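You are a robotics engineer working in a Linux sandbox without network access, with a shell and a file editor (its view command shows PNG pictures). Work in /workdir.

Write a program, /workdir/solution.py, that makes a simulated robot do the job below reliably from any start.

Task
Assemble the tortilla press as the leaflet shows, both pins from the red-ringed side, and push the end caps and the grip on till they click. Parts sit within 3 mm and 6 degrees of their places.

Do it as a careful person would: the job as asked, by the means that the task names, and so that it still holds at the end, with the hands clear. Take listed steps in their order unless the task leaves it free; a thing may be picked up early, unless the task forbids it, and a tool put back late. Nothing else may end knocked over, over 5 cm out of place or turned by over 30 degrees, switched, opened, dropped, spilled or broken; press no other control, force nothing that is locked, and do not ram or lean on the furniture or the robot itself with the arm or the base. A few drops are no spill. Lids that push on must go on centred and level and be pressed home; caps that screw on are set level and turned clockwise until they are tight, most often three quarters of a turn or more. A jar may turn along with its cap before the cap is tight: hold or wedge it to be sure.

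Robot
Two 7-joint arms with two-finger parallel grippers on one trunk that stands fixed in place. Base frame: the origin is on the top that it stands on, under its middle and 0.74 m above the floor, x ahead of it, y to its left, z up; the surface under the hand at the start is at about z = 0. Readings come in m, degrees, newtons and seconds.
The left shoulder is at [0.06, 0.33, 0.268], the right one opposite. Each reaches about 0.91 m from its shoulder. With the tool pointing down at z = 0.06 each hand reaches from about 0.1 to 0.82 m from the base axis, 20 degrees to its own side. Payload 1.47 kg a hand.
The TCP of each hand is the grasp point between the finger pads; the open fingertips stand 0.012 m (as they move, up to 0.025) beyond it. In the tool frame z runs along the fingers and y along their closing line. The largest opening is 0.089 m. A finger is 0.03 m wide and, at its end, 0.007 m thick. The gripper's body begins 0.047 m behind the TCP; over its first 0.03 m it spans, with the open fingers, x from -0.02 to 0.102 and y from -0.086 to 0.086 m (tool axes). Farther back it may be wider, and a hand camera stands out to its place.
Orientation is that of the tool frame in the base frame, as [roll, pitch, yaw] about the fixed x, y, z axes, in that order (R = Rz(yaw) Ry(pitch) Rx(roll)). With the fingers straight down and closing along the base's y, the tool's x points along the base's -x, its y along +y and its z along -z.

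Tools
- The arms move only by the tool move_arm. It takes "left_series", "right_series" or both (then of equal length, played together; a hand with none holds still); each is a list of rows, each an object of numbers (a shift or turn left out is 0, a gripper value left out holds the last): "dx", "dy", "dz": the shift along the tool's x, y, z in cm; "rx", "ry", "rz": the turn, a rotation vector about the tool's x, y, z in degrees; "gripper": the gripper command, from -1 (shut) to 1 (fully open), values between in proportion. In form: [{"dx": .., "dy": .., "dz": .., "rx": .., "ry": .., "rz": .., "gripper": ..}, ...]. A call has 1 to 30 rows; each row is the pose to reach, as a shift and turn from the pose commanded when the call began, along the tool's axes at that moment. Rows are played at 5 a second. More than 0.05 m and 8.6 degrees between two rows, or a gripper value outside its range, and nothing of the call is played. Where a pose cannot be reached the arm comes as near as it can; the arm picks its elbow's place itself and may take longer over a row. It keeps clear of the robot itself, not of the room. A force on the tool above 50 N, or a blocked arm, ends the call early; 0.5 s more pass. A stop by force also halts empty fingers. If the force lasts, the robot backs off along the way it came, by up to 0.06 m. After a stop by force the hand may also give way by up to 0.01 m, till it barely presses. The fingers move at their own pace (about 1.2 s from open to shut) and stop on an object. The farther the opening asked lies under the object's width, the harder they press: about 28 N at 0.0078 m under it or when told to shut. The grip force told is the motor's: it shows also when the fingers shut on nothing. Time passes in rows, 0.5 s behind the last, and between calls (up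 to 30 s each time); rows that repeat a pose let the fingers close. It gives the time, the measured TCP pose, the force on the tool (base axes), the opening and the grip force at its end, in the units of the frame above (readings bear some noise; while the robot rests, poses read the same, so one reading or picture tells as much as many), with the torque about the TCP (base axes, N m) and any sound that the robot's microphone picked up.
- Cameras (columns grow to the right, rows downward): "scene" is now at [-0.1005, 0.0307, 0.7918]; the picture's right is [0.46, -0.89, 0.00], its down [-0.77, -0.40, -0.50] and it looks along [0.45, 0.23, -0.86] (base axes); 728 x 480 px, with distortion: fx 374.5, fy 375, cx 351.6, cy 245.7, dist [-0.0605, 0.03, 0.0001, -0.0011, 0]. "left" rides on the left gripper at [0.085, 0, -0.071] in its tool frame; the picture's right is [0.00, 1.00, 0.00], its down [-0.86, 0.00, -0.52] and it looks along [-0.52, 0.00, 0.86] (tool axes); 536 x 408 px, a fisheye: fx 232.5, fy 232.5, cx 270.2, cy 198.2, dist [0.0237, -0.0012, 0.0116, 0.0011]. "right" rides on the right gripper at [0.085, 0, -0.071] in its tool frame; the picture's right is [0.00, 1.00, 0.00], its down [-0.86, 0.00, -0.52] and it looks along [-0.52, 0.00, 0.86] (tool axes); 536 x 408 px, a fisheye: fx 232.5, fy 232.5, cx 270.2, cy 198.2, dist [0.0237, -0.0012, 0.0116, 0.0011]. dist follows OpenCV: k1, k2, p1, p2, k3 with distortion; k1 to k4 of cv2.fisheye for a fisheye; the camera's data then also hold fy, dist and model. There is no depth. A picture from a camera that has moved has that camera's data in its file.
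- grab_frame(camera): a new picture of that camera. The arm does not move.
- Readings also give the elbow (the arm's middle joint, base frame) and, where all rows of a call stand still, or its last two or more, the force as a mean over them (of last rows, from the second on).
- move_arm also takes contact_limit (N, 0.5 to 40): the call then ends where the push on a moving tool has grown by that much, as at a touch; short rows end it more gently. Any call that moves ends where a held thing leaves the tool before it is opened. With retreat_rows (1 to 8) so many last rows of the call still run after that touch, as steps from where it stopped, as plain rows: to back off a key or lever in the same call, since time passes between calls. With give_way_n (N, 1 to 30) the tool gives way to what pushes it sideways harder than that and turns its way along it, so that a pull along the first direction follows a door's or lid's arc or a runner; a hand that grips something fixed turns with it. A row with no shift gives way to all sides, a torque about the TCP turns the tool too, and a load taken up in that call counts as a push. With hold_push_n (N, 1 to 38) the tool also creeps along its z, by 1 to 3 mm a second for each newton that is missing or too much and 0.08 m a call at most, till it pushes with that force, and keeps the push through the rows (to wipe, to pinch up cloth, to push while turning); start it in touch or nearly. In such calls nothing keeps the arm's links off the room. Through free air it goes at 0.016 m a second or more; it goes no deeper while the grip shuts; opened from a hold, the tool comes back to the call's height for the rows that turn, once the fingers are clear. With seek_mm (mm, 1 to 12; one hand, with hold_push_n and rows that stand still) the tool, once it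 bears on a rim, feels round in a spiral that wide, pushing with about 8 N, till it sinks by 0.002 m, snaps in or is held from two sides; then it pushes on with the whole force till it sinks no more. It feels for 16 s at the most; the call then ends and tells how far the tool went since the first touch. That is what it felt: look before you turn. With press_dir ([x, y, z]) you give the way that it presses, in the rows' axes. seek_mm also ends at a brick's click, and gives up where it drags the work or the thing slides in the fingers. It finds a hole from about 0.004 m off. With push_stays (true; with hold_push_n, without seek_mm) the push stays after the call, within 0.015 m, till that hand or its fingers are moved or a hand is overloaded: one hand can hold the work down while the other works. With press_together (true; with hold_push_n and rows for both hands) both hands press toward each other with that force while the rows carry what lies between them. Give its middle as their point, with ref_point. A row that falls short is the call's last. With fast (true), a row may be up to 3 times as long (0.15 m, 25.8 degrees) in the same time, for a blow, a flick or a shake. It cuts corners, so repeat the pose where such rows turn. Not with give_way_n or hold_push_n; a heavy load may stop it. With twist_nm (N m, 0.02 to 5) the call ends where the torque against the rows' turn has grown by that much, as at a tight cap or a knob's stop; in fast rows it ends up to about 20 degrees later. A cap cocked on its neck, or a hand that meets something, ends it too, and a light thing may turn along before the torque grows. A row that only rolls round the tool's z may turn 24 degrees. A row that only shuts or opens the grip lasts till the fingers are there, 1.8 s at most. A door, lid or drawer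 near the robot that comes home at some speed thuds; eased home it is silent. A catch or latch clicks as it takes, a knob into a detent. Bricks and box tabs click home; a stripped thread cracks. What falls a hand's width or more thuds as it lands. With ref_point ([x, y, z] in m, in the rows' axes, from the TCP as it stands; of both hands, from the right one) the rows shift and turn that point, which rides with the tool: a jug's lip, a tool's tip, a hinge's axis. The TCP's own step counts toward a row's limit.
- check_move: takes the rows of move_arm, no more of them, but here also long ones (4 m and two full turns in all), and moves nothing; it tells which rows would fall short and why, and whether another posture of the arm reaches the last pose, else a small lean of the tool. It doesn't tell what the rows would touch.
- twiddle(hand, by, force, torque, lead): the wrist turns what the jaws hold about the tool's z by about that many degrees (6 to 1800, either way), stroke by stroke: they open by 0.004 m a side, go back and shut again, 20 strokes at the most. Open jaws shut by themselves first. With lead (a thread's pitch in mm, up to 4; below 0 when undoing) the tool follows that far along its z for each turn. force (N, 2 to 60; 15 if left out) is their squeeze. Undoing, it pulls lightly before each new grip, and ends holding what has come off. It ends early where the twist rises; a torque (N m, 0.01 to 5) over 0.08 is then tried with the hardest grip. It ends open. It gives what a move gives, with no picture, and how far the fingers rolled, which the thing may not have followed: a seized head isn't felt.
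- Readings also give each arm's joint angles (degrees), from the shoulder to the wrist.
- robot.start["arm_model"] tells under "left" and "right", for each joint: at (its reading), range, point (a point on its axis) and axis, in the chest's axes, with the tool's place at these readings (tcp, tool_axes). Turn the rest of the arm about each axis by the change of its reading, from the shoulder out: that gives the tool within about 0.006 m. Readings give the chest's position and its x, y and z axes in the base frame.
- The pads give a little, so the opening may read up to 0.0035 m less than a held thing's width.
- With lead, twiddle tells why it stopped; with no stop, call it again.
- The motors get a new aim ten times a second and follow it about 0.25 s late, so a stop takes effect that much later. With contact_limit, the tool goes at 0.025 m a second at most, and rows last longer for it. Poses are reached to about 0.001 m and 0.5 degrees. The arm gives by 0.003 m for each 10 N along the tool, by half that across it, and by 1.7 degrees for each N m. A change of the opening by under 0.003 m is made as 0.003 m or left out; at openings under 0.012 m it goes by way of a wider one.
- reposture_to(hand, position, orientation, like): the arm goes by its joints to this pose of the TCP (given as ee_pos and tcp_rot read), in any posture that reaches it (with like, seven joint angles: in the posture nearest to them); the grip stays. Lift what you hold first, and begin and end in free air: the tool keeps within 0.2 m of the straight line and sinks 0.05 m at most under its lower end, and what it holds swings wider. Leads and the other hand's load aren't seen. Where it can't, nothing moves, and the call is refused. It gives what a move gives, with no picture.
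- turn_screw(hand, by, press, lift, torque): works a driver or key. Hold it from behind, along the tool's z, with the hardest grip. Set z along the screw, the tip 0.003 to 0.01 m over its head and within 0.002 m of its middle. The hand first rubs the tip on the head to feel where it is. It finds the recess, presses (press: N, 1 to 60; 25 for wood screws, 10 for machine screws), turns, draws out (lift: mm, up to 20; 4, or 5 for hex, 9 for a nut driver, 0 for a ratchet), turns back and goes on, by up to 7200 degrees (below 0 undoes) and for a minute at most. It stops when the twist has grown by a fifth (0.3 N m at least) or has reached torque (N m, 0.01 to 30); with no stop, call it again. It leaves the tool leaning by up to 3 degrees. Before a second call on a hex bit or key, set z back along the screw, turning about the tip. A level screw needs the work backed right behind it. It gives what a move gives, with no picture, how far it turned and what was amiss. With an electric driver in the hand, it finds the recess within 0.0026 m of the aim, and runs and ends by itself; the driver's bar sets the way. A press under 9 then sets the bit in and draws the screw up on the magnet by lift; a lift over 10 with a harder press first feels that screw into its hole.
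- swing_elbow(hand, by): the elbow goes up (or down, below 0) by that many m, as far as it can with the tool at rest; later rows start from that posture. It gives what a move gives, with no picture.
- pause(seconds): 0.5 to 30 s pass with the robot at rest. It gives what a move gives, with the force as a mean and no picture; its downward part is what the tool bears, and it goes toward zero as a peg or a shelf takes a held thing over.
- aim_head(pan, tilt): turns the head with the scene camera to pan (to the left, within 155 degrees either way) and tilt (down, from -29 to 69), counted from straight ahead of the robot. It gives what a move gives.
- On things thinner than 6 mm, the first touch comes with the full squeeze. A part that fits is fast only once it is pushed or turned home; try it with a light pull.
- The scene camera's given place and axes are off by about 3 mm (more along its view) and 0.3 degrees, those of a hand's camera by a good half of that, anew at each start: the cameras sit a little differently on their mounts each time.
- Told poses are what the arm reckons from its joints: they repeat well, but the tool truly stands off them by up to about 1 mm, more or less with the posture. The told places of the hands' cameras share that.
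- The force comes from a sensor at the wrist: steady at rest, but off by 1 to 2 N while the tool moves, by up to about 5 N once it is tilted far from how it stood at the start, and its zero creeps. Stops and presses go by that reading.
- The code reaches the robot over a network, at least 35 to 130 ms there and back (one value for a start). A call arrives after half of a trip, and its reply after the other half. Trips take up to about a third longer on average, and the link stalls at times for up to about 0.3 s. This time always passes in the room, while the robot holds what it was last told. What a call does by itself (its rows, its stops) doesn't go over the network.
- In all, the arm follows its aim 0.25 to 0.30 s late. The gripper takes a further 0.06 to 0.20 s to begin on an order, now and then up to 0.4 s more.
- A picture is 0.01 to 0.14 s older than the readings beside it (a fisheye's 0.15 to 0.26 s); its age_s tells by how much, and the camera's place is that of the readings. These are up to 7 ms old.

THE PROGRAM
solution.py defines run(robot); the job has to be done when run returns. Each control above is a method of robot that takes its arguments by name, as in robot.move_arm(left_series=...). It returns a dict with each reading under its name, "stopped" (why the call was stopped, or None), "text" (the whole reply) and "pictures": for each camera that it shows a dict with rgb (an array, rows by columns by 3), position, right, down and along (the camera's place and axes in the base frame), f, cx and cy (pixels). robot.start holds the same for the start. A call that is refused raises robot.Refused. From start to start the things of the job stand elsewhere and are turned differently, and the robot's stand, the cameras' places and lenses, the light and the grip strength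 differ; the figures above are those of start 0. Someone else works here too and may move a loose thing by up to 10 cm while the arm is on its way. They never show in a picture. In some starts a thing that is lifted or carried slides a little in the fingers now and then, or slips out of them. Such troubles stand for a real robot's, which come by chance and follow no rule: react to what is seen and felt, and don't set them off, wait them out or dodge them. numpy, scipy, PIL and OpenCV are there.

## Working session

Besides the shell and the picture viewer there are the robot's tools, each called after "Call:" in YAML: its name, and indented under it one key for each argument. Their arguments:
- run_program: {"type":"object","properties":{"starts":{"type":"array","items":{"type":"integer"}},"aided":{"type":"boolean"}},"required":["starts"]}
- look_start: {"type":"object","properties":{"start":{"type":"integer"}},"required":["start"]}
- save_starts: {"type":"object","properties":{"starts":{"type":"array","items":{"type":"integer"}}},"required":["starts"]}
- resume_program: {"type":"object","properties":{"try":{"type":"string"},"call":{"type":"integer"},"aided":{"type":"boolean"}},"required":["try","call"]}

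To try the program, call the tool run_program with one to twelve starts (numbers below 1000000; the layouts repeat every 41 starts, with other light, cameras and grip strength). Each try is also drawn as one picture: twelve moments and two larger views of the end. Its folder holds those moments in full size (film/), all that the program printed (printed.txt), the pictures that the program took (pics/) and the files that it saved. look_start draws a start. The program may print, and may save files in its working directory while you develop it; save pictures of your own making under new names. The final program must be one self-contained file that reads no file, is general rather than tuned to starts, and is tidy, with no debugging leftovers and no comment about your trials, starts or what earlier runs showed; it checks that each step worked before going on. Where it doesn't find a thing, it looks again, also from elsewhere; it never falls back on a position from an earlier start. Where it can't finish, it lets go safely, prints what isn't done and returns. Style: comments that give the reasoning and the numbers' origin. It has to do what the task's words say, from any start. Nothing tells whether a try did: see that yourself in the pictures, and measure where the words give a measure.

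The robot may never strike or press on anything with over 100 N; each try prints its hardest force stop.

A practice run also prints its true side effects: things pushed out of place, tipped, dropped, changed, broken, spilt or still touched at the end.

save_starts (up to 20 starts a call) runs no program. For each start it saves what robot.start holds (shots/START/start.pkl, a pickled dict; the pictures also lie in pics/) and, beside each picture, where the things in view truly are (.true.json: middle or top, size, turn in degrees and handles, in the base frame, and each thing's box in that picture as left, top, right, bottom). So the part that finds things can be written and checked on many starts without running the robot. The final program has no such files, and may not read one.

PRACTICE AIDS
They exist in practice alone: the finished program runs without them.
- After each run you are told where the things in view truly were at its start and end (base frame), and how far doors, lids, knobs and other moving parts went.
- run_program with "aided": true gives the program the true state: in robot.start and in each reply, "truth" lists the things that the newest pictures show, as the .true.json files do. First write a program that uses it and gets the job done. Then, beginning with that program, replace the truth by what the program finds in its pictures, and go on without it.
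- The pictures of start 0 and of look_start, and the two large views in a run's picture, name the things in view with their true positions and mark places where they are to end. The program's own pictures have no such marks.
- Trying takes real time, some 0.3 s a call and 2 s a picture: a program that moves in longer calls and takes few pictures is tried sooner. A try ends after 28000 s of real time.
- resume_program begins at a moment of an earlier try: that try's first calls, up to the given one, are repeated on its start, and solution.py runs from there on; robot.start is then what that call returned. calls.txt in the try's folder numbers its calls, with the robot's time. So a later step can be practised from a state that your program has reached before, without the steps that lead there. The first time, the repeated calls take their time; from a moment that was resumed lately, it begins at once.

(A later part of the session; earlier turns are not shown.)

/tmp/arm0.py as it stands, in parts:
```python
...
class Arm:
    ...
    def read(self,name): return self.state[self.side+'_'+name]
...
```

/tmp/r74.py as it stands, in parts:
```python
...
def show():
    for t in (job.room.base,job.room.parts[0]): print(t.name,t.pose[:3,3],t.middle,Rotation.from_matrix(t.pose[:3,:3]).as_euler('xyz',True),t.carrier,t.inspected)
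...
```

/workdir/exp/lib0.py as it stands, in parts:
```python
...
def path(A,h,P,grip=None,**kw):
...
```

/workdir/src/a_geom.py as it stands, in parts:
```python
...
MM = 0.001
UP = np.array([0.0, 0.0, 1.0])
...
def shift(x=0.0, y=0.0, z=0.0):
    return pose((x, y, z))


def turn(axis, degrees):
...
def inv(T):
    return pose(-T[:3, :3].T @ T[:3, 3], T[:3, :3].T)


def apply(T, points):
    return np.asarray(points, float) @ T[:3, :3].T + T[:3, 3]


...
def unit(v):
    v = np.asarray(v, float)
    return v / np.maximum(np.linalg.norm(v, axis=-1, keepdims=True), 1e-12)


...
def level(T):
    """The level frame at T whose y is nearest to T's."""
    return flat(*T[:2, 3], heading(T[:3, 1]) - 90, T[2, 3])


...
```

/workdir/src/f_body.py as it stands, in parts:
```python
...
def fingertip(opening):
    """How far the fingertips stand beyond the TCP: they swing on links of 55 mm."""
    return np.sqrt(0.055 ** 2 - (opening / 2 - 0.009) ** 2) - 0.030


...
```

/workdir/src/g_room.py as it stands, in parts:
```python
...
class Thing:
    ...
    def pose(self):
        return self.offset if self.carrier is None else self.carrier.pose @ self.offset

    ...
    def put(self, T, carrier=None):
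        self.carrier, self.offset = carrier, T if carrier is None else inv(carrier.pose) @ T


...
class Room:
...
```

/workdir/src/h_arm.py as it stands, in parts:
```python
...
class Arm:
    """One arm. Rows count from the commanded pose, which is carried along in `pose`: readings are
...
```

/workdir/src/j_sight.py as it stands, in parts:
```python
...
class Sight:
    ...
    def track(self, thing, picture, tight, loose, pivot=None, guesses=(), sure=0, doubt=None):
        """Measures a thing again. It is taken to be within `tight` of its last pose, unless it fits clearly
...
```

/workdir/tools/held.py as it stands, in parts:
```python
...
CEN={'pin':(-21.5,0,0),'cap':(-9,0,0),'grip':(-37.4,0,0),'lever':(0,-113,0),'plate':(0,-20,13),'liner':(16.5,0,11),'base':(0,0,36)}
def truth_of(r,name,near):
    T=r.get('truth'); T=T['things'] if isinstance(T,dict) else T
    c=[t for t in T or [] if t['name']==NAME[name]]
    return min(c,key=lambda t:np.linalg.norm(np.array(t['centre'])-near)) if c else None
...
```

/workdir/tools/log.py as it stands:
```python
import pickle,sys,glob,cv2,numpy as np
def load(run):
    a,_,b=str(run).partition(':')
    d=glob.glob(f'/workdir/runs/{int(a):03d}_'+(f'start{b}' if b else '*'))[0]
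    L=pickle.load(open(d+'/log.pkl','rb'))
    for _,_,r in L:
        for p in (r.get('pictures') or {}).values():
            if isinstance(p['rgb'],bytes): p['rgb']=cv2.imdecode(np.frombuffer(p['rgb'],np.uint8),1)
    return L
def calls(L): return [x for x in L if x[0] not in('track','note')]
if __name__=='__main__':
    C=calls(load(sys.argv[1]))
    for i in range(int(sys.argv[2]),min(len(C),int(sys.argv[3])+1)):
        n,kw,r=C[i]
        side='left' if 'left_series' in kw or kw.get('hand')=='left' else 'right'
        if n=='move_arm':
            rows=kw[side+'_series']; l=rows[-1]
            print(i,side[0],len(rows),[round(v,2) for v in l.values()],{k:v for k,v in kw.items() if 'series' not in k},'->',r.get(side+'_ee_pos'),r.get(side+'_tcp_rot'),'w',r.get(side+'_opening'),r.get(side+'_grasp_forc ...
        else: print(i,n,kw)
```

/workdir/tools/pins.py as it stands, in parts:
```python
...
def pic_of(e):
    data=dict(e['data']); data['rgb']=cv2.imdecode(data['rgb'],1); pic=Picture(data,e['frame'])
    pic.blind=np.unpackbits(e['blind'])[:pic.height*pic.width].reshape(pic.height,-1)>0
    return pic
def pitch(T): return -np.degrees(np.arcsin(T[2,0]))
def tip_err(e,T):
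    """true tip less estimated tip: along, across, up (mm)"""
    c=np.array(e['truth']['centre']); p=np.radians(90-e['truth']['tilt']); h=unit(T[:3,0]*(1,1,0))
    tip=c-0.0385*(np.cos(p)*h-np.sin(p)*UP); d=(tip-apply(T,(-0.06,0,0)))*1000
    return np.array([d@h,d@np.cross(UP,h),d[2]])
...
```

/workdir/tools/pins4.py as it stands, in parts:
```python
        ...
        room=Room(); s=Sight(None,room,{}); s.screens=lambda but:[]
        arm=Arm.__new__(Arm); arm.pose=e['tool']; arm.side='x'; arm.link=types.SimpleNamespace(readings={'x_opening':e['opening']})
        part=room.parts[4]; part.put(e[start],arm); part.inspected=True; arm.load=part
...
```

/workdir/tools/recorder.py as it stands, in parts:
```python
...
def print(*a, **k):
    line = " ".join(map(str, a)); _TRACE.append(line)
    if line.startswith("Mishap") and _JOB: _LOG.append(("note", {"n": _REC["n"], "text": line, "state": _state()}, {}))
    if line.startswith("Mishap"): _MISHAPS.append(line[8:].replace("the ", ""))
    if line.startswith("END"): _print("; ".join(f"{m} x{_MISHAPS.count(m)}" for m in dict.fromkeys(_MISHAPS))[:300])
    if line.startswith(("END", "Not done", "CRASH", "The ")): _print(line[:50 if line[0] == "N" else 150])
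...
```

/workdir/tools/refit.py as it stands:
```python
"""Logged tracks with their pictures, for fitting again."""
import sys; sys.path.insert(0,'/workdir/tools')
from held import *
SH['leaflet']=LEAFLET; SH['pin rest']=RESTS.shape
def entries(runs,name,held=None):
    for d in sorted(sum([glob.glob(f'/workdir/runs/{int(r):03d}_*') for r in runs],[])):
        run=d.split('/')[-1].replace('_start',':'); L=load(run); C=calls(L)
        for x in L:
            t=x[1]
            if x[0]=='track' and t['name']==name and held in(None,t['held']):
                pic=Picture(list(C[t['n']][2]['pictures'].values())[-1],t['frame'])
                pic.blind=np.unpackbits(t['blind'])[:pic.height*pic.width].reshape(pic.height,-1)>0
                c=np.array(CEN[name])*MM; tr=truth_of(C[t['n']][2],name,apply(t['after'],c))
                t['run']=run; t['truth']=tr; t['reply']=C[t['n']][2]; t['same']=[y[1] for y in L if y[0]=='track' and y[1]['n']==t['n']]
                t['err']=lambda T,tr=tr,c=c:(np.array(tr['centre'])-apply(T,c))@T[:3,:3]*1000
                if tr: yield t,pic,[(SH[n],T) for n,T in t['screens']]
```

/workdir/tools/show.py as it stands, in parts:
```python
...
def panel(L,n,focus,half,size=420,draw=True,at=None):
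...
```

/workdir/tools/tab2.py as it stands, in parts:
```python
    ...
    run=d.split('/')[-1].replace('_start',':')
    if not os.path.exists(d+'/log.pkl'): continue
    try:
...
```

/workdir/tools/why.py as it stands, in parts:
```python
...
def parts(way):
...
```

```bash
cd /workdir && cat tools/held.py tools/pins.py tools/pins2.py; sed -n 70,130p tools/recorder.py; ls /tmp/*.pkl
```

```text
"""held.py RUN: estimate vs truth for held things"""
import sys,glob; sys.path.insert(0,'/workdir/tools')
from show import *
NAME={'pin':'press pin','cap':'end cap','grip':'lever grip','lever':'press lever','plate':'pressing plate','liner':'press liner','base':'tortilla press base'}
CEN={'pin':(-21.5,0,0),'cap':(-9,0,0),'grip':(-37.4,0,0),'lever':(0,-113,0),'plate':(0,-20,13),'liner':(16.5,0,11),'base':(0,0,36)}
def truth_of(r,name,near):
    T=r.get('truth'); T=T['things'] if isinstance(T,dict) else T
    c=[t for t in T or [] if t['name']==NAME[name]]
    return min(c,key=lambda t:np.linalg.norm(np.array(t['centre'])-near)) if c else None
if __name__=='__main__':
  for d in sorted(glob.glob(f'/workdir/runs/{int(sys.argv[1]):03d}_*')):
    st=d.split('start')[-1]; L=load(f'{sys.argv[1]}:{st}'); C=calls(L); last=None
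    for x in L:
        if x[0]=='track' and x[1]['held']:
            t=x[1]; n=t['name']; c=np.array(CEN[n])*MM
            tr=truth_of(C[t['n']][2],n,apply(t['after'],c))
            if tr is None: continue
            e0,e1=[(np.array(tr['centre'])-apply(t[k],c))@t[k][:3,:3]*1000 for k in ('before','after')]
            if np.abs(np.r_[e0,e1]).max()>float(sys.argv[2]) or tr['tilt'] not in (0,90):
                pitch=Rotation.from_matrix(t['after'][:3,:3]).as_euler('xyz',True)
                print(st,t['n'],n,t['ok'],np.round(t['scores'],2),'true-before',e0.round(1),'true-after',e1.round(1),'tilt',tr['tilt'],'est',pitch[:2].round(1))
"""Held pins with truth, cached."""
import sys,os; sys.path.insert(0,'/workdir/tools')
from refit import *
def tool(r,side): return pose(r[side+'_ee_pos'],Rotation.from_euler('xyz',r[side+'_tcp_rot'],True).as_matrix())
if not os.path.exists('/tmp/pins.pkl'):
    out=[]; last={}
    for d in sorted(sum([glob.glob(f'/workdir/runs/{int(r):03d}_*') for r in (24,25,27,28,29,31)],[])):
        run=d.split('/')[-1].replace('_start',':'); L=load(run); C=calls(L); k=0; prev=-9; first=None
        for x in L:
            t=x[1]
            if x[0]=='track' and t['name']=='pin' and t['held']:
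                side,data=list(C[t['n']][2]['pictures'].items())[-1]
                new=t['n']-prev>7; prev=t['n']; k=0 if new else k+1
                tr=truth_of(C[t['n']][2],'pin',apply(t['after'],np.array(CEN['pin'])*MM))
                m=t['n']
                while side+'_ee_pos' not in C[m][2]: m-=1
                A=Picture(data).frame@inv(CAMERA)
                if new: first=inv(A)@t['before']
                if tr and (k<2 or k%4==0 or abs(tr['tilt']-90)>5):
                    data=dict(data); data['rgb']=cv2.imencode('.png',np.ascontiguousarray(data['rgb']))[1]
                    out.append(dict(run=run,n=t['n'],k=k,data=data,frame=t['frame'],blind=t['blind'],before=t['before'],after=t['after'],tool=A,first=A@first,opening=C[m][2][side+'_opening'],truth=tr,screens=t['screens']))
    pickle.dump(out,open('/tmp/pins.pkl','wb'))
D=pickle.load(open('/tmp/pins.pkl','rb'))
def pic_of(e):
    data=dict(e['data']); data['rgb']=cv2.imdecode(data['rgb'],1); pic=Picture(data,e['frame'])
    pic.blind=np.unpackbits(e['blind'])[:pic.height*pic.width].reshape(pic.height,-1)>0
    return pic
def pitch(T): return -np.degrees(np.arcsin(T[2,0]))
def tip_err(e,T):
    """true tip less estimated tip: along, across, up (mm)"""
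    c=np.array(e['truth']['centre']); p=np.radians(90-e['truth']['tilt']); h=unit(T[:3,0]*(1,1,0))
    tip=c-0.0385*(np.cos(p)*h-np.sin(p)*UP); d=(tip-apply(T,(-0.06,0,0)))*1000
    return np.array([d@h,d@np.cross(UP,h),d[2]])
if __name__=='__main__':
    print(len(D)); E=np.array([tip_err(e,e['after']) for e in D]); print(np.median(E,0),np.percentile(np.abs(E),[50,90,97,100],axis=0))
    for e in D:
        if e['k']==0:
            a,b=tip_err(e,e['before']),tip_err(e,e['after'])
            if max(abs(a[2]),abs(b[2]))>2.5: print(e['run'],e['n'],'true pitch',90-e['truth']['tilt'],'before %.1f after %.1f'%(pitch(e['before']),pitch(e['after'])),a.round(1),b.round(1))
from pins import *
def shape(foot,crease=True,r=3.7,head=(10,17,1),tip=(60,54,1.2)):
    R,Ln,ch=head
    return Shape([lathe("x",(0,0,0),[(0,R),(Ln-ch,R),(Ln,R-ch)],"red",24,crease),lathe("x",(0,0,0),[(-tip[0],tip[2]),(-tip[1],r),(0,r)],"bright")],foot*mouths((0,0,0),((0,-1),),r+0.05),1.5)
def fits(e,pic,S,spread,starts):
    pads=level(e['tool']@shift(z=fingertip(e['opening'])-0.008))
    return [Fit(S,pads@shift(z=-s*MM)@turn('y',t)@inv(pads)@e['first'],[pic],spread,6,(),pads) for t,s in starts]
def report(name,E,P):
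    E=np.array(E); P=np.array(P); big=np.abs(P[:,0])>3
    print(name,'median',np.median(E,0).round(1),'|z| 50/90/97/100',np.percentile(np.abs(E[:,2]-np.median(E[:,2])),[50,90,97,100]).round(1),'pitch err med %.1f'%np.median(P[:,1]),np.percentile(np.abs(P[:,1]-np.median(P[:,1])),[50,90,97,100]).round(1),'score %.2f'%np.median(P[:,2]),flush=True)
if __name__=='__main__':
    sel=[e for e in D if e['k']==0 or e['k']==4]; pics=[pic_of(e) for e in sel]
    for name,S in (('orig',shape(0)),('foot1',shape(1)),('foot3',shape(3)),('foot2 nocrease',shape(2,False))):
        E=[];P=[]
        for e,pic in zip(sel,pics):
            f=max(fits(e,pic,S,(1,.5,3,0,6,1),[(0,0),(-7,2),(7,0)]),key=lambda f:f.score)
            E.append(tip_err(e,f.pose)); tp=90-e['truth']['tilt']; P.append((tp,pitch(f.pose)-tp,f.score))
        report(name,E,P)
_track = Sight.track
def _track2(self, thing, picture, *a, **k):
    T = thing.pose; del _fits[:]; r = _track(self, thing, picture, *a, **k)
    _LOG.append(("track", {"name": thing.name, "n": _REC["n"], "before": T, "after": thing.pose, "frame": picture.frame, "held": isinstance(thing.carrier, Arm), "screens": [(t.name, t.pose) for t in self.room.things if t is not thing], "blind": np.packbits(picture.blind), "ok": r, "scores": [f.score for f in _fits], "hand": getattr(thing.carrier, "side", None) and thing.carrier.pose}, {}))
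    print(f"   #{_REC['n']} track {thing.name}{' held' if isinstance(thing.carrier, Arm) else ''} {r} {'/'.join('%.2f' % f.score for f in _fits)} n={_fits[-1].count:.0f} d={_show(inv(T) @ thing.pose)}")
    return r
Sight.track = _track2
def _searched(self, r, things, *a):
    print(f"   #{_REC['n']} search", "; ".join(t.name + (" MISSING" if t in r else _show(t.pose)) for t in things))
_trace(Sight, "search", _searched)
_trace(Sight, "hole", lambda self, r, *a: print("   hole", r) if r is not None else None)
_unwind = Arm.unwind
def _unwind2(self):
    j = self.reading("joint angles"); _unwind(self)
    if abs(j[2]) > 100 and not self.gripping: print(f"   #{_REC['n']} unwind", self.side, j, self.reading("joint angles"))
Arm.unwind = _unwind2
_holds = Seat.holds
def _holds2(self, part):
    r = _holds(self, part); print("   seated", part.name, r, _show(inv(self.pose) @ part.offset)); return r
Seat.holds = _holds2
_trace(Job, "lower", lambda self, r, *a: print("   lowered to %.1f" % (r * 1000)))
_trace(Job, "slide", lambda self, r, *a: print("   short by %.1f" % (r * 1000)))
_trace(Job, "askew", lambda self, r, *a: print("   askew", a[0].name, "%.1f" % (r * 1000), _show(inv(a[1].pose) @ a[0].offset)))
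_pick = Job.pick
def _pick2(self, arm, part, G, *a):
    print(f"#{_REC['n']} t={_REC['t']} pick {part.name} {arm.side} lean {np.degrees(np.arccos(-G[2, 2])):.0f} at {_show(part.pose)}")
    return _pick(self, arm, part, G, *a)
Job.pick = _pick2
for _c, _ns in ((Job, "lay present click_cap make_reachable recover true_up roll_over"), (Sight, "find inspect review")):
    for _n in _ns.split():
        if hasattr(_c, _n): _trace(_c, _n)
_run = run


def run(robot):
    np.set_printoptions(precision=4, suppress=True, linewidth=200)
    t = _time.process_time()
    try:
        _run(_Recorder(robot))
    except Exception:
        print("CRASH", _tb.format_exc().splitlines()[-1]); print(_tb.format_exc())
    finally:
        print(f"END calls={_REC['n']} t={_REC['t']} cpu={_time.process_time() - t:.0f}")
        for _, _, r in _LOG:
            for d in (r.get("pictures") or {}).values():
                if not isinstance(d["rgb"], bytes): d["rgb"] = cv2.imencode(".png", np.ascontiguousarray(d["rgb"]))[1].tobytes()
        open("trace.txt", "w").write("\n".join(_TRACE) + "\n")
        with open("log.pkl", "wb") as f:
            _pickle.dump(_LOG, f)


if "_TEST" in globals(): _TEST()
/tmp/elbow.pkl
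/tmp/levers.pkl
/tmp/lv.pkl
/tmp/pins.pkl
/tmp/plates.pkl
/tmp/tab_old.pkl
/tmp/table0.pkl
/tmp/table1.pkl
/tmp/table10.pkl
/tmp/table11.pkl
/tmp/table12.pkl
/tmp/table13.pkl
/tmp/table14.pkl
/tmp/table15.pkl
/tmp/table16.pkl
/tmp/table17.pkl
/tmp/table18.pkl
/tmp/table19.pkl
/tmp/table2.pkl
/tmp/table20.pkl
/tmp/table21.pkl
/tmp/table22.pkl
/tmp/table23.pkl
/tmp/table24.pkl
/tmp/table25.pkl
/tmp/table26.pkl
/tmp/table27.pkl
/tmp/table28.pkl
/tmp/table29.pkl
/tmp/table3.pkl
/tmp/table30.pkl
/tmp/table31.pkl
/tmp/table32.pkl
/tmp/table33.pkl
/tmp/table34.pkl
/tmp/table35.pkl
/tmp/table36.pkl
/tmp/table37.pkl
/tmp/table38.pkl
/tmp/table39.pkl
/tmp/table4.pkl
/tmp/table40.pkl
/tmp/table5.pkl
/tmp/table6.pkl
/tmp/table7.pkl
/tmp/table8.pkl
/tmp/table9.pkl
/tmp/walls.pkl
```

```bash
cd /workdir/tools && export OMP_NUM_THREADS=1 OPENBLAS_NUM_THREADS=1 && rm /tmp/pins.pkl && sed -i 's/(24,25,27,28,29,31)/(24,25,27,28,29,31,32,33,34,35)/' pins.py && cat > pins5.py <<'EOF'
from pins import *
def lean(e): return np.degrees(np.arccos(-(inv(e['first'])@e['tool'])[2,2]))*np.sign(-(inv(e['first'])@e['tool'])[0,2])
def head_err(e,T):
    c=np.array(e['truth']['centre']); p=np.radians(90-e['truth']['tilt']); h=unit(T[:3,0]*(1,1,0))
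    q=c+0.030*(np.cos(p)*h-np.sin(p)*UP); d=(q-apply(T,(0.0085,0,0)))*1000
    return np.array([d@h,d@np.cross(UP,h),d[2]])
if __name__=='__main__':
    print(len(D), sum(e['k']==0 for e in D))
    import collections
    print(collections.Counter(int(round(lean(e))) for e in D if e['k']==0))
    for e in D:
        if e['k']<2:
            a,b=tip_err(e,e['first']),tip_err(e,e['after']); ha,hb=head_err(e,e['first']),head_err(e,e['after'])
            if (e['k']==0 and max(abs(a[2]),abs(ha[2]))>2.5) or abs(b[2])>2.5 or abs(hb[2])>2.5: print(e['run'],e['n'],e['k'],'lean %.0f'%lean(e),'true pitch',90-e['truth']['tilt'],'first %.1f after %.1f'%(pitch(e['first']),pitch(e['after'])),'first: tip %.1f head'%a[2],ha.round(1),'after: tip %.1f head'%b[2],hb.round(1))
EOF
timeout 560 python3 pins5.py; cd ..; for r in 031 032 033 034 035; do for d in runs/${r}_*; do python3 - $d <<'EOF'
import sys,re
t=open(sys.argv[1]+'/trace.txt').read().split('\n'); out=[]; cur=None
for l in t:
    m=re.match(r'#\d+ t=\S+ pick (\w+) \w+ lean (\d+)',l)
    if m: cur=(m[1],m[2]); out.append([cur])
    m=re.match(r'\s+short by (\S+)',l)
    if m and out: out[-1].append(float(m[1]))
bad=[o for o in out if o[0][0]=='pin' and len(o)>2]
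if bad: print(sys.argv[1],bad)
EOF
done; done
```

```text
524 249
runs/031_start92 [[('pin', '0'), 20.3, 0.4], [('pin', '0'), 58.3, 59.6, 59.2, 59.7, 26.6, 22.4, 60.3, 59.9, 60.3, 27.3, 20.7, 1.3]]
runs/032_start105 [[('pin', '0'), 6.9, -0.5]]
runs/032_start110 [[('pin', '0'), 13.0, -1.6]]
runs/033_start148 [[('pin', '0'), 14.9, -0.7]]
runs/034_start165 [[('pin', '0'), 6.5, -0.8]]
runs/035_start241 [[('pin', '35'), 59.3, 58.5, 59.5, 0.4]]
runs/035_start245 [[('pin', '0'), 11.7, -0.6]]/workdir/tools/pins5.py:2: RuntimeWarning: invalid value encountered in arccos
  def lean(e): return np.degrees(np.arccos(-(inv(e['first'])@e['tool'])[2,2]))*np.sign(-(inv(e['first'])@e['tool'])[0,2])
Traceback (most recent call last):
  File "/workdir/tools/pins5.py", line 10, in <module>
    print(collections.Counter(int(round(lean(e))) for e in D if e['k']==0))
          ~~~~~~~~~~~~~~~~~~~^^^^^^^^^^^^^^^^^^^^^^^^^^^^^^^^^^^^^^^^^^^^^
  File "/workdir/tools/pins5.py", line 10, in <genexpr>
    print(collections.Counter(int(round(lean(e))) for e in D if e['k']==0))
                                  ~~~~~^^^^^^^^^
ValueError: cannot convert float NaN to integer
```

```bash
cd /workdir/tools && export OMP_NUM_THREADS=1 OPENBLAS_NUM_THREADS=1 && python3 - <<'EOF'
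s=open('pins5.py').read()
s=s.replace("def lean(e): return np.degrees(np.arccos(-(inv(e['first'])@e['tool'])[2,2]))*np.sign(-(inv(e['first'])@e['tool'])[0,2])","def lean(e):\n    G=inv(e['first'])@e['tool']; return np.degrees(np.arctan2(-G[0,2],-G[2,2]))")
open('pins5.py','w').write(s)
EOF
timeout 560 python3 pins5.py
```

```text
524 249
Counter({0: 179, -12: 41, -24: 27, 35: 2})
024:27 153 0 lean -24 true pitch -6 first -0.0 after -0.0 first: tip -7.8 head [ 3.   0.4 -0.7] after: tip -7.7 head [ 2.9  0.3 -0.6]
024:27 155 1 lean -24 true pitch -6 first 0.2 after 0.2 first: tip -7.9 head [ 2.9  0.5 -0.5] after: tip -7.6 head [ 2.7  0.5 -0.2]
027:62 193 0 lean -12 true pitch -3 first 0.2 after 0.1 first: tip -3.9 head [0.7 0.3 0. ] after: tip -3.2 head [0.8 0.4 0.5]
027:62 195 1 lean -12 true pitch -3 first -0.3 after -0.4 first: tip -3.9 head [ 0.6 -0.  -0.6] after: tip -3.1 head [0.7 0.  0. ]
027:67 229 0 lean -0 true pitch -4 first 0.3 after 0.2 first: tip -4.3 head [-0.1  1.5  0.9] after: tip -3.8 head [-0.   1.5  1.2]
027:67 231 1 lean -0 true pitch -4 first -0.2 after -0.4 first: tip -4.3 head [0.5 1.7 0.3] after: tip -3.7 head [0.7 1.9 0.6]
027:72 203 0 lean -0 true pitch 1 first -0.2 after -0.1 first: tip 2.5 head [-0.3 -0.4  1.1] after: tip 2.5 head [-0.4 -0.2  1.1]
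028:65 207 0 lean 0 true pitch -4 first -0.1 after -1.0 first: tip -5.6 head [ 0.4 -1.  -0.9] after: tip -3.0 head [ 0.3 -1.1  0.6]
028:65 209 1 lean 0 true pitch -3 first 1.0 after 0.0 first: tip -5.5 head [ 0.1 -1.  -0.7] after: tip -2.8 head [-0.  -0.9  0.8]
029:64 136 1 lean -0 true pitch 0 first -0.1 after -14.1 first: tip 0.9 head [ 0.5 -0.5  0.8] after: tip 18.0 head [0.2 0.2 1.3]
029:86 159 1 lean -0 true pitch -3 first -1.0 after -0.2 first: tip -3.5 head [ 1.   0.  -1.1] after: tip -2.9 head [0.2 0.2 0.4]
029:88 148 0 lean -24 true pitch -2 first -0.0 after 0.0 first: tip -3.0 head [ 0.5 -0.3 -0.6] after: tip -2.8 head [ 0.5 -0.2 -0.4]
029:88 224 0 lean -12 true pitch -3 first -0.1 after -0.1 first: tip -2.1 head [ 0.7 -0.2  1.3] after: tip -3.0 head [ 0.4 -0.2  0.5]
029:88 226 1 lean -12 true pitch -3 first -0.2 after -0.1 first: tip -2.3 head [ 0.7 -0.2  1.1] after: tip -3.3 head [ 0.4 -0.2  0.2]
031:92 128 0 lean 0 true pitch -2 first 0.2 after 0.2 first: tip -2.7 head [ 1.5  0.7 -0. ] after: tip -2.1 head [0.6 0.8 0.6]
031:92 201 0 lean -0 true pitch -11 first 0.0 after -0.1 first: tip -14.5 head [ 0.2  1.1 -1.4] after: tip -11.7 head [-0.   1.1  1.3]
031:92 203 1 lean -0 true pitch -11 first 0.1 after -0.1 first: tip -14.4 head [-0.7  0.9 -1.3] after: tip -11.5 head [-0.9  1.   1.4]
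031:96 198 0 lean 0 true pitch -4 first -0.1 after -0.5 first: tip -5.1 head [ 1.6  1.1 -0.5] after: tip -2.8 head [1.  1.1 1.4]
031:96 200 1 lean 0 true pitch -4 first 0.3 after -0.1 first: tip -5.3 head [ 1.6  0.6 -0.1] after: tip -2.8 head [0.9 0.6 1.9]
032:102 144 0 lean -24 true pitch -4 first 0.1 after -2.8 first: tip -4.6 head [ 0.7 -0.   0.3] after: tip -0.2 head [ 0.  -0.1  1.3]
032:102 225 0 lean -12 true pitch -2 first 0.1 after -1.4 first: tip -3.2 head [ 0.8  0.1 -0.7] after: tip -0.5 head [0.1 0.  0.2]
032:107 210 0 lean -0 true pitch -4 first 0.2 after -2.4 first: tip -4.8 head [ 1.7 -0.3  0.2] after: tip -0.1 head [ 1.3 -0.1  1.8]
033:103 239 0 lean 0 true pitch -2 first -0.2 after -1.4 first: tip -2.6 head [-0.   0.3 -0.4] after: tip -0.2 head [0.2 0.2 0.5]
033:129 218 0 lean 0 true pitch -3 first 0.2 after -2.0 first: tip -3.2 head [-0.2  0.5  0.7] after: tip -0.9 head [-0.2  0.6  0.3]
033:150 133 0 lean -24 true pitch -4 first -0.0 after -2.1 first: tip -4.8 head [ 3.7  0.5 -0. ] after: tip -0.2 head [2.5 0.4 2. ]
033:150 202 1 lean -24 true pitch -1 first 1.0 after -0.9 first: tip -1.9 head [3.3 0.2 0.5] after: tip 2.8 head [1.9 0.2 2.9]
034:185 244 1 lean 0 true pitch -9 first -0.6 after -4.1 first: tip -10.7 head [ 0.3  0.2 -0.7] after: tip -4.1 head [-0.2  0.4  1.7]
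035:241 97 0 lean 35 true pitch -4 first -0.3 after -2.0 first: tip -4.8 head [-0.6  0.7 -0.3] after: tip -1.9 head [0.  1.5 0.5]
035:241 99 1 lean 35 true pitch -2 first 1.7 after 2.8 first: tip -3.5 head [0.1 0.6 1. ] after: tip 5.2 head [ 1.4  1.6 10.9]
```

```bash
cd /workdir/tools && export OMP_NUM_THREADS=1 OPENBLAS_NUM_THREADS=1 && cat > pins6.py <<'EOF'
from pins5 import *
import types,sys
def variant(s,arm,pic,tight,loose,sunks,sure=0.85,tips=(0,7,-7,14,-14,22,-22,32)):
    part=arm.load; pads=level(arm.pose@shift(z=fingertip(arm.opening)-0.008))
    guesses=((pads@shift(z=-sunk*MM)@turn("y",tipped)@inv(pads)@part.pose,8,0.1) for tipped in tips for sunk in sunks)
    return s.track(part,pic,tight,loose,pads,guesses,sure=sure)
V={'now':((1,.5,3,0,4,1),(1,.5,6,0,6,1),(0,6,12)),
   'z1.5':((1,.5,1.5,0,4,1),(2,.5,1.5,0,6,1),(0,)),
   'z1':((1,.5,1,0,4,1),(2,.5,1,0,6,1),(0,)),
   'z.6':((1,.5,.6,0,4,1),(2,.5,.6,0,6,1),(0,)),
   'z1 y.5':((1.5,.5,1,0,4,.5),(2,.5,1,0,6,.5),(0,))}
sel=[e for e in D if e['k']<2]; pics=[pic_of(e) for e in sel]
for name in sys.argv[1:]:
    E=[];H=[];bad=[]
    for e,pic in zip(sel,pics):
        pic.near=pic; room=Room(); s=Sight(None,room,{}); s.screens=lambda but:[]
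        arm=Arm.__new__(Arm); arm.pose=e['tool']; arm.side='x'; arm.link=types.SimpleNamespace(readings={'x_opening':e['opening']})
        part=room.parts[4]; part.put(e['first'],arm); part.inspected=True; arm.load=part
        ok=variant(s,arm,pic,*V[name]); err=tip_err(e,part.pose); E.append(err); H.append(head_err(e,part.pose))
        if not ok or abs(err[2])>2.5 or abs(H[-1][2])>2.5: bad.append(f"{e['run']}#{e['n']} {ok} p{90-e['truth']['tilt']} {err[2]:.1f}/{H[-1][2]:.1f}")
    print(name,len(E),'tip',np.percentile(np.abs(E),[50,90,97,100],axis=0).T.round(1).tolist(),'head z',np.percentile(np.abs(H)[:,2],[50,90,97,100]).round(1),'med',np.median(E,0).round(1),np.median(H,0).round(1)); print('   ',bad,flush=True)
EOF
(timeout 570 python3 pins6.py now z1.5 > /tmp/a.txt &  timeout 570 python3 pins6.py z1 z.6 'z1 y.5' > /tmp/b.txt; wait); cat /tmp/a.txt /tmp/b.txt
```

```text
(no output)
```

```bash
cd /workdir/tools && export OMP_NUM_THREADS=1 OPENBLAS_NUM_THREADS=1 && free -m; sed -i "s/^sel=\[e for e in D if e\['k'\]<2\]; pics=.*/sel=[e for e in D if e['k']<2]/; s/for e,pic in zip(sel,pics):/for e in sel:\n        pic=pic_of(e)/" pins6.py && time (timeout 280 python3 pins6.py z1 2>&1 | tail -5)
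```

```text
               total        used        free      shared  buff/cache   available
Mem:            3984         504        2794          13         927        3480
Swap:              0           0           0
z1 498 tip [[0.4, 1.1, 1.6, 3.5], [0.3, 0.9, 1.3, 1.9], [0.6, 1.3, 1.9, 4.2]] head z [0.5 1.1 1.4 2.4] med [0.2 0.1 0.3] [0.2 0.1 0.5]
    ['031:92#201 True p-11 -3.0/0.3', '034:185#244 True p-9 -4.2/0.8']
real	0m37.695s
user	0m36.092s
sys	0m1.359s
```

```bash
cd /workdir/tools && export OMP_NUM_THREADS=1 OPENBLAS_NUM_THREADS=1 && (timeout 570 python3 pins6.py now z1.5 > /tmp/a.txt 2>&1 &  timeout 570 python3 pins6.py z.6 'z1 y.5' > /tmp/b.txt 2>&1; wait); cat /tmp/a.txt /tmp/b.txt
```

```text
now 498 tip [[0.4, 1.1, 1.5, 3.4], [0.3, 0.9, 1.3, 1.8], [0.5, 1.3, 1.8, 5.8]] head z [ 0.6  1.3  1.6 10.9] med [0.1 0.1 0.2] [0.1 0.1 0.6]
    ['031:92#203 True p-11 -3.0/0.7', '033:150#202 True p-1 1.5/2.7', '034:185#244 True p-9 -2.9/1.0', '035:241#99 True p-2 5.8/10.9']
z1.5 498 tip [[0.4, 1.1, 1.5, 3.2], [0.3, 0.9, 1.3, 1.8], [0.5, 1.3, 1.7, 3.4]] head z [0.6 1.2 1.5 2.5] med [0.2 0.1 0.2] [0.2 0.1 0.5]
    ['031:92#201 True p-11 -3.4/0.5', '031:92#203 True p-11 -2.7/0.5', '033:150#202 True p-1 1.8/2.5']
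z.6 498 tip [[0.5, 1.2, 1.8, 4.0], [0.3, 0.9, 1.3, 1.9], [0.6, 1.4, 2.0, 3.1]] head z [0.5 1.  1.3 1.9] med [0.3 0.1 0.3] [0.3 0.1 0.4]
    ['031:92#201 True p-11 -2.9/0.1', '033:150#200 True p-2 2.6/1.4', '033:150#202 True p-1 3.1/1.9', '035:243#200 True p1 2.6/0.9']
z1 y.5 498 tip [[0.4, 1.0, 1.5, 3.7], [0.3, 0.9, 1.3, 1.9], [0.6, 1.3, 1.6, 3.3]] head z [0.6 1.2 1.4 2.5] med [0.2 0.1 0.5] [0.2 0.1 0.6]
    ['031:92#201 True p-11 -3.0/0.3', '034:185#244 True p-9 -3.3/0.9']
```

```bash
cd /workdir/tools && export OMP_NUM_THREADS=1 OPENBLAS_NUM_THREADS=1 && cat > held2.py <<'EOF'
"""held2.py RUNS: held things whose true middle is off the estimate (before / after measuring)"""
from held import *
import collections
N=collections.Counter(); out=collections.defaultdict(list)
for d in sorted(sum([glob.glob(f'/workdir/runs/{int(r):03d}_*') for r in sys.argv[1:]],[])):
    run=d.split('/')[-1].replace('_start',':'); L=pickle.load(open(d+'/log.pkl','rb')); C=calls(L)
    for x in L:
        if x[0]=='track' and x[1]['held'] and x[1]['name']!='pin':
            t=x[1]; n=t['name']; c=np.array(CEN[n])*MM; N[n]+=1
            tr=truth_of(C[t['n']][2],n,apply(t['after'],c))
            if tr is None: continue
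            e0,e1=[(np.array(tr['centre'])-apply(t[k],c))@level(t[k])[:3,:3]*1000 for k in ('before','after')]
            lim=2.5 if n in('cap','grip') else 4
            if np.abs(np.r_[e0,e1]).max()>lim or not t['ok']:
                out[n].append(f"{run} #{t['n']} {t['ok']} {max(t['scores']):.2f} before {e0.round(1)} after {e1.round(1)} tilt {tr['tilt']}")
print(N)
for n in out:
    print(n,len(out[n]))
    for l in out[n][:28]: print('  ',l)
EOF
timeout 570 python3 held2.py 27 28 29 31 32 33 34 35
```

```text
Counter({'cap': 448, 'grip': 316, 'plate': 234, 'lever': 227, 'liner': 195})
lever 32
   027:52 #168 True 0.77 before [ 1.1 -0.2 -2.1] after [1.2 0.3 6. ] tilt 91
   027:52 #170 True 0.79 before [1.3 0.4 6. ] after [1.4 0.4 6. ] tilt 90
   027:65 #200 True 0.64 before [-0.4  0.1 -4.1] after [ -0.4 -12.7  -4.1] tilt 92
   027:65 #202 True 0.67 before [ -0.3 -12.5  -3.7] after [ -0.2 -27.7  -3.7] tilt 92
   027:65 #204 True 0.66 before [  0.3 -28.3  -3.6] after [  0.3 -27.9  -3.4] tilt 92
   027:65 #209 True 0.64 before [ -0.4 -27.3  -3.7] after [ -0.4 -26.8  -3.4] tilt 92
   027:65 #223 True 0.52 before [ -0.3 -44.3  -0.8] after [  0.  -36.   -0.7] tilt 90
   027:65 #225 True 0.57 before [ -0.2 -36.2  -0.5] after [ -0.1 -29.5  -0.4] tilt 90
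   027:65 #227 True 0.61 before [  0.4 -29.1  -0. ] after [  0.4 -26.3   0.1] tilt 90
   027:65 #229 True 0.61 before [  0.3 -26.1  -0.7] after [  0.3 -24.   -0.4] tilt 90
   027:68 #398 True 0.69 before [-0.7 -1.1  0.8] after [-0.5 -0.9 -4.7] tilt 90
   027:68 #400 True 0.64 before [ 0.1 -0.7 -4.8] after [-0.  -0.8 -4.8] tilt 92
   027:68 #405 True 0.69 before [-0.4 -0.9 -4.6] after [-0.5 -1.  -4.7] tilt 91
   027:68 #410 True 0.59 before [-0.6 -0.9 -6.8] after [-0.7 -0.3 -6.8] tilt 95
   027:68 #412 True 0.64 before [-0.6 -0.5 -5.9] after [-0.3 -0.3 -6. ] tilt 95
   027:68 #419 True 0.59 before [ 0.1 -0.7 -8.4] after [-0.  -0.7 -8.4] tilt 95
   027:68 #421 True 0.64 before [-0.3  0.3 -8.3] after [-1.1  0.7 -7.3] tilt 95
   027:68 #426 True 0.65 before [-1.   0.5 -6.1] after [-1.1 -0.1 -6.2] tilt 94
   027:68 #431 True 0.62 before [-1.2  0.1 -7.2] after [-1.1  0.5 -7.3] tilt 96
   027:68 #440 True 0.86 before [-1.4  0.2 -6.5] after [-0.9 -0.  -6.5] tilt 94
   027:68 #468 True 0.62 before [-0.3  0.1 -4.1] after [-0.8  0.3 -4. ] tilt 96
   028:80 #221 True 0.47 before [-0.3 80.3  1.4] after [-0.4 80.2  1.2] tilt 90
   028:80 #223 True 0.48 before [-0.3 79.6  2.1] after [-0.4 79.6  1.8] tilt 90
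   028:80 #241 True 0.60 before [  0.4 115.2  -8.8] after [-1.000e-01  1.152e+02 -8.800e+00] tilt 69
   029:83 #171 True 0.73 before [-0.6 -0.8 -3.9] after [-0.6 -0.7 -4. ] tilt 92
   029:86 #220 True 0.63 before [-0.3  1.  -1.6] after [-0.4  1.9 -5.2] tilt 91
   029:86 #222 True 0.56 before [-0.4  2.7 -5. ] after [-0.7  2.6 -5.1] tilt 98
   031:92 #181 True 0.49 before [ 0.   1.2 -4.3] after [-0.1  1.4 -4.3] tilt 92
liner 12
   027:62 #43 True 0.96 before [-0.8  0.2 -6.9] after [-1.5  0.2 -1.2] tilt 4
   028:65 #36 True 0.95 before [-0.1  1.4 -6. ] after [-0.7  1.5 -0.7] tilt 3
   028:65 #38 True 0.96 before [-0.2  0.8 -6.3] after [-0.7  0.9 -0.5] tilt 3
   028:71 #45 True 0.96 before [  0.3  -0.7 -11.9] after [-0.7 -0.7 -0.6] tilt 7
   029:74 #32 True 0.97 before [ 1.4 -0.8 -6.2] after [ 0.6 -1.1 -1.2] tilt 3
   029:74 #34 True 0.94 before [ 0.7 -0.6 -5.4] after [ 0.5 -0.5 -0.5] tilt 4
   029:85 #33 True 0.97 before [-0.1 -0.6 -6.4] after [-0.8 -0.5 -1.4] tilt 3
   032:102 #36 True 0.82 before [ 1.4 -0.8 -6.1] after [ 0.6 -0.9 -0.7] tilt 4
   032:103 #42 True 0.31 before [  5.9   0.  -29.6] after [-0.2  0.9 -0.1] tilt 20
   032:109 #41 True 0.95 before [ 1.8  0.3 -6.9] after [ 0.3  0.3 -0.5] tilt 5
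   034:115 #33 True 0.97 before [-1.2 -0.3 -6. ] after [-2.4 -0.5 -0.2] tilt 4
   035:241 #32 True 0.98 before [-0.3 -0.1 -5.6] after [-1.3 -0.3 -0.8] tilt 4
cap 12
   027:72 #178 True 0.99 before [ 1.3 -0.3  2.5] after [ 1.3 -0.3  2.5] tilt 90
   028:64 #233 None 1.00 before [-0.5 -0.5 -0.1] after [-0.5 -0.5 -0.1] tilt 89
   029:80 #153 False 0.75 before [-1.1 -1.7  0.4] after [-1.1 -1.7  0.4] tilt 87
   029:88 #244 True 1.00 before [-1.   0.   3.2] after [-0.2  0.1 -0.3] tilt 84
   032:102 #168 True 1.00 before [ 1.5 -0.3  2.6] after [ 2.  -0.3  1.6] tilt 85
   032:105 #131 True 1.00 before [ 1.4 -0.9  2.8] after [ 1.8 -0.9  1.6] tilt 87
   033:150 #155 True 0.94 before [1.7 0.3 1.9] after [2.4 0.3 2.6] tilt 89
   033:150 #221 False 0.72 before [-1.4  0.1  1.6] after [-1.4  0.1  1.6] tilt 85
   033:150 #223 False 0.71 before [-1.9  0.8  1.6] after [-1.9  0.8  1.6] tilt 84
   033:150 #227 False 0.71 before [-2.4  0.2  0.4] after [-2.4  0.2  0.4] tilt 82
   034:189 #231 True 0.99 before [2.7 0.5 1.2] after [2.8 0.5 1.3] tilt 90
   035:241 #142 False 0.76 before [1.6 0.6 0.7] after [1.6 0.6 0.7] tilt 90
grip 6
   028:77 #256 True 0.96 before [ 1.1 -0.  -3.3] after [ 0.9 -0.   1.1] tilt 83
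   029:82 #224 True 0.95 before [ 2.3  0.8 -3.2] after [2.1 1.  0.2] tilt 85
   029:88 #323 True 0.99 before [-0.9  0.4 -2.5] after [-0.4  0.3 -0.4] tilt 80
   032:109 #235 True 0.98 before [ 2.5 -0.2 -2.6] after [ 1.4 -0.1  1.5] tilt 87
   034:189 #259 True 1.00 before [-2.6 -1.7  0.2] after [-2.  -1.3  0.3] tilt 89
   034:191 #291 True 0.94 before [ 4.7  0.4 -0.3] after [2.8 0.4 0.9] tilt 89
plate 7
   029:82 #53 True 0.88 before [-0.5 -0.  -5.2] after [-0.3 -0.2 -0.5] tilt 0
   029:88 #61 True 0.86 before [ -1.3  -0.1 -11.8] after [-0.8  0.1 -0.1] tilt 0
   032:109 #58 True 0.87 before [ 1.  -0.5 -8.6] after [ 1.3 -0.5  0.1] tilt 0
   032:111 #61 True 0.84 before [ 0.6 -0.  -4.6] after [ 0.7 -0.1 -0.4] tilt 0
   033:140 #97 True 0.86 before [ 0.2  0.5 -4.8] after [ 0.2  0.5 -0.2] tilt 0
   034:148 #62 True 0.86 before [ 0.7  1.3 -6.2] after [1.  1.3 0.8] tilt 0
   035:242 #68 True 0.84 before [ 0.8  0.6 -7.4] after [0.8 0.7 1. ] tilt 0
```

```bash
cd /workdir && export OMP_NUM_THREADS=1 OPENBLAS_NUM_THREADS=1 && python3 - <<'EOF'
import sys; sys.path.insert(0,'/workdir/tools')
from show import *
ims=[[],[]]
for run,n in (('35:241',142),('33:150',221),('33:150',227),('29:80',153)):
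    L=load(run); ims[0].append(panel(L,n,'cap',45,330,False)); ims[1].append(panel(L,n,'cap',45,330))
cv2.imwrite('/tmp/show.png',np.vstack([np.hstack(r) for r in ims])[...,::-1])
EOF
```

```text
(no output)
```

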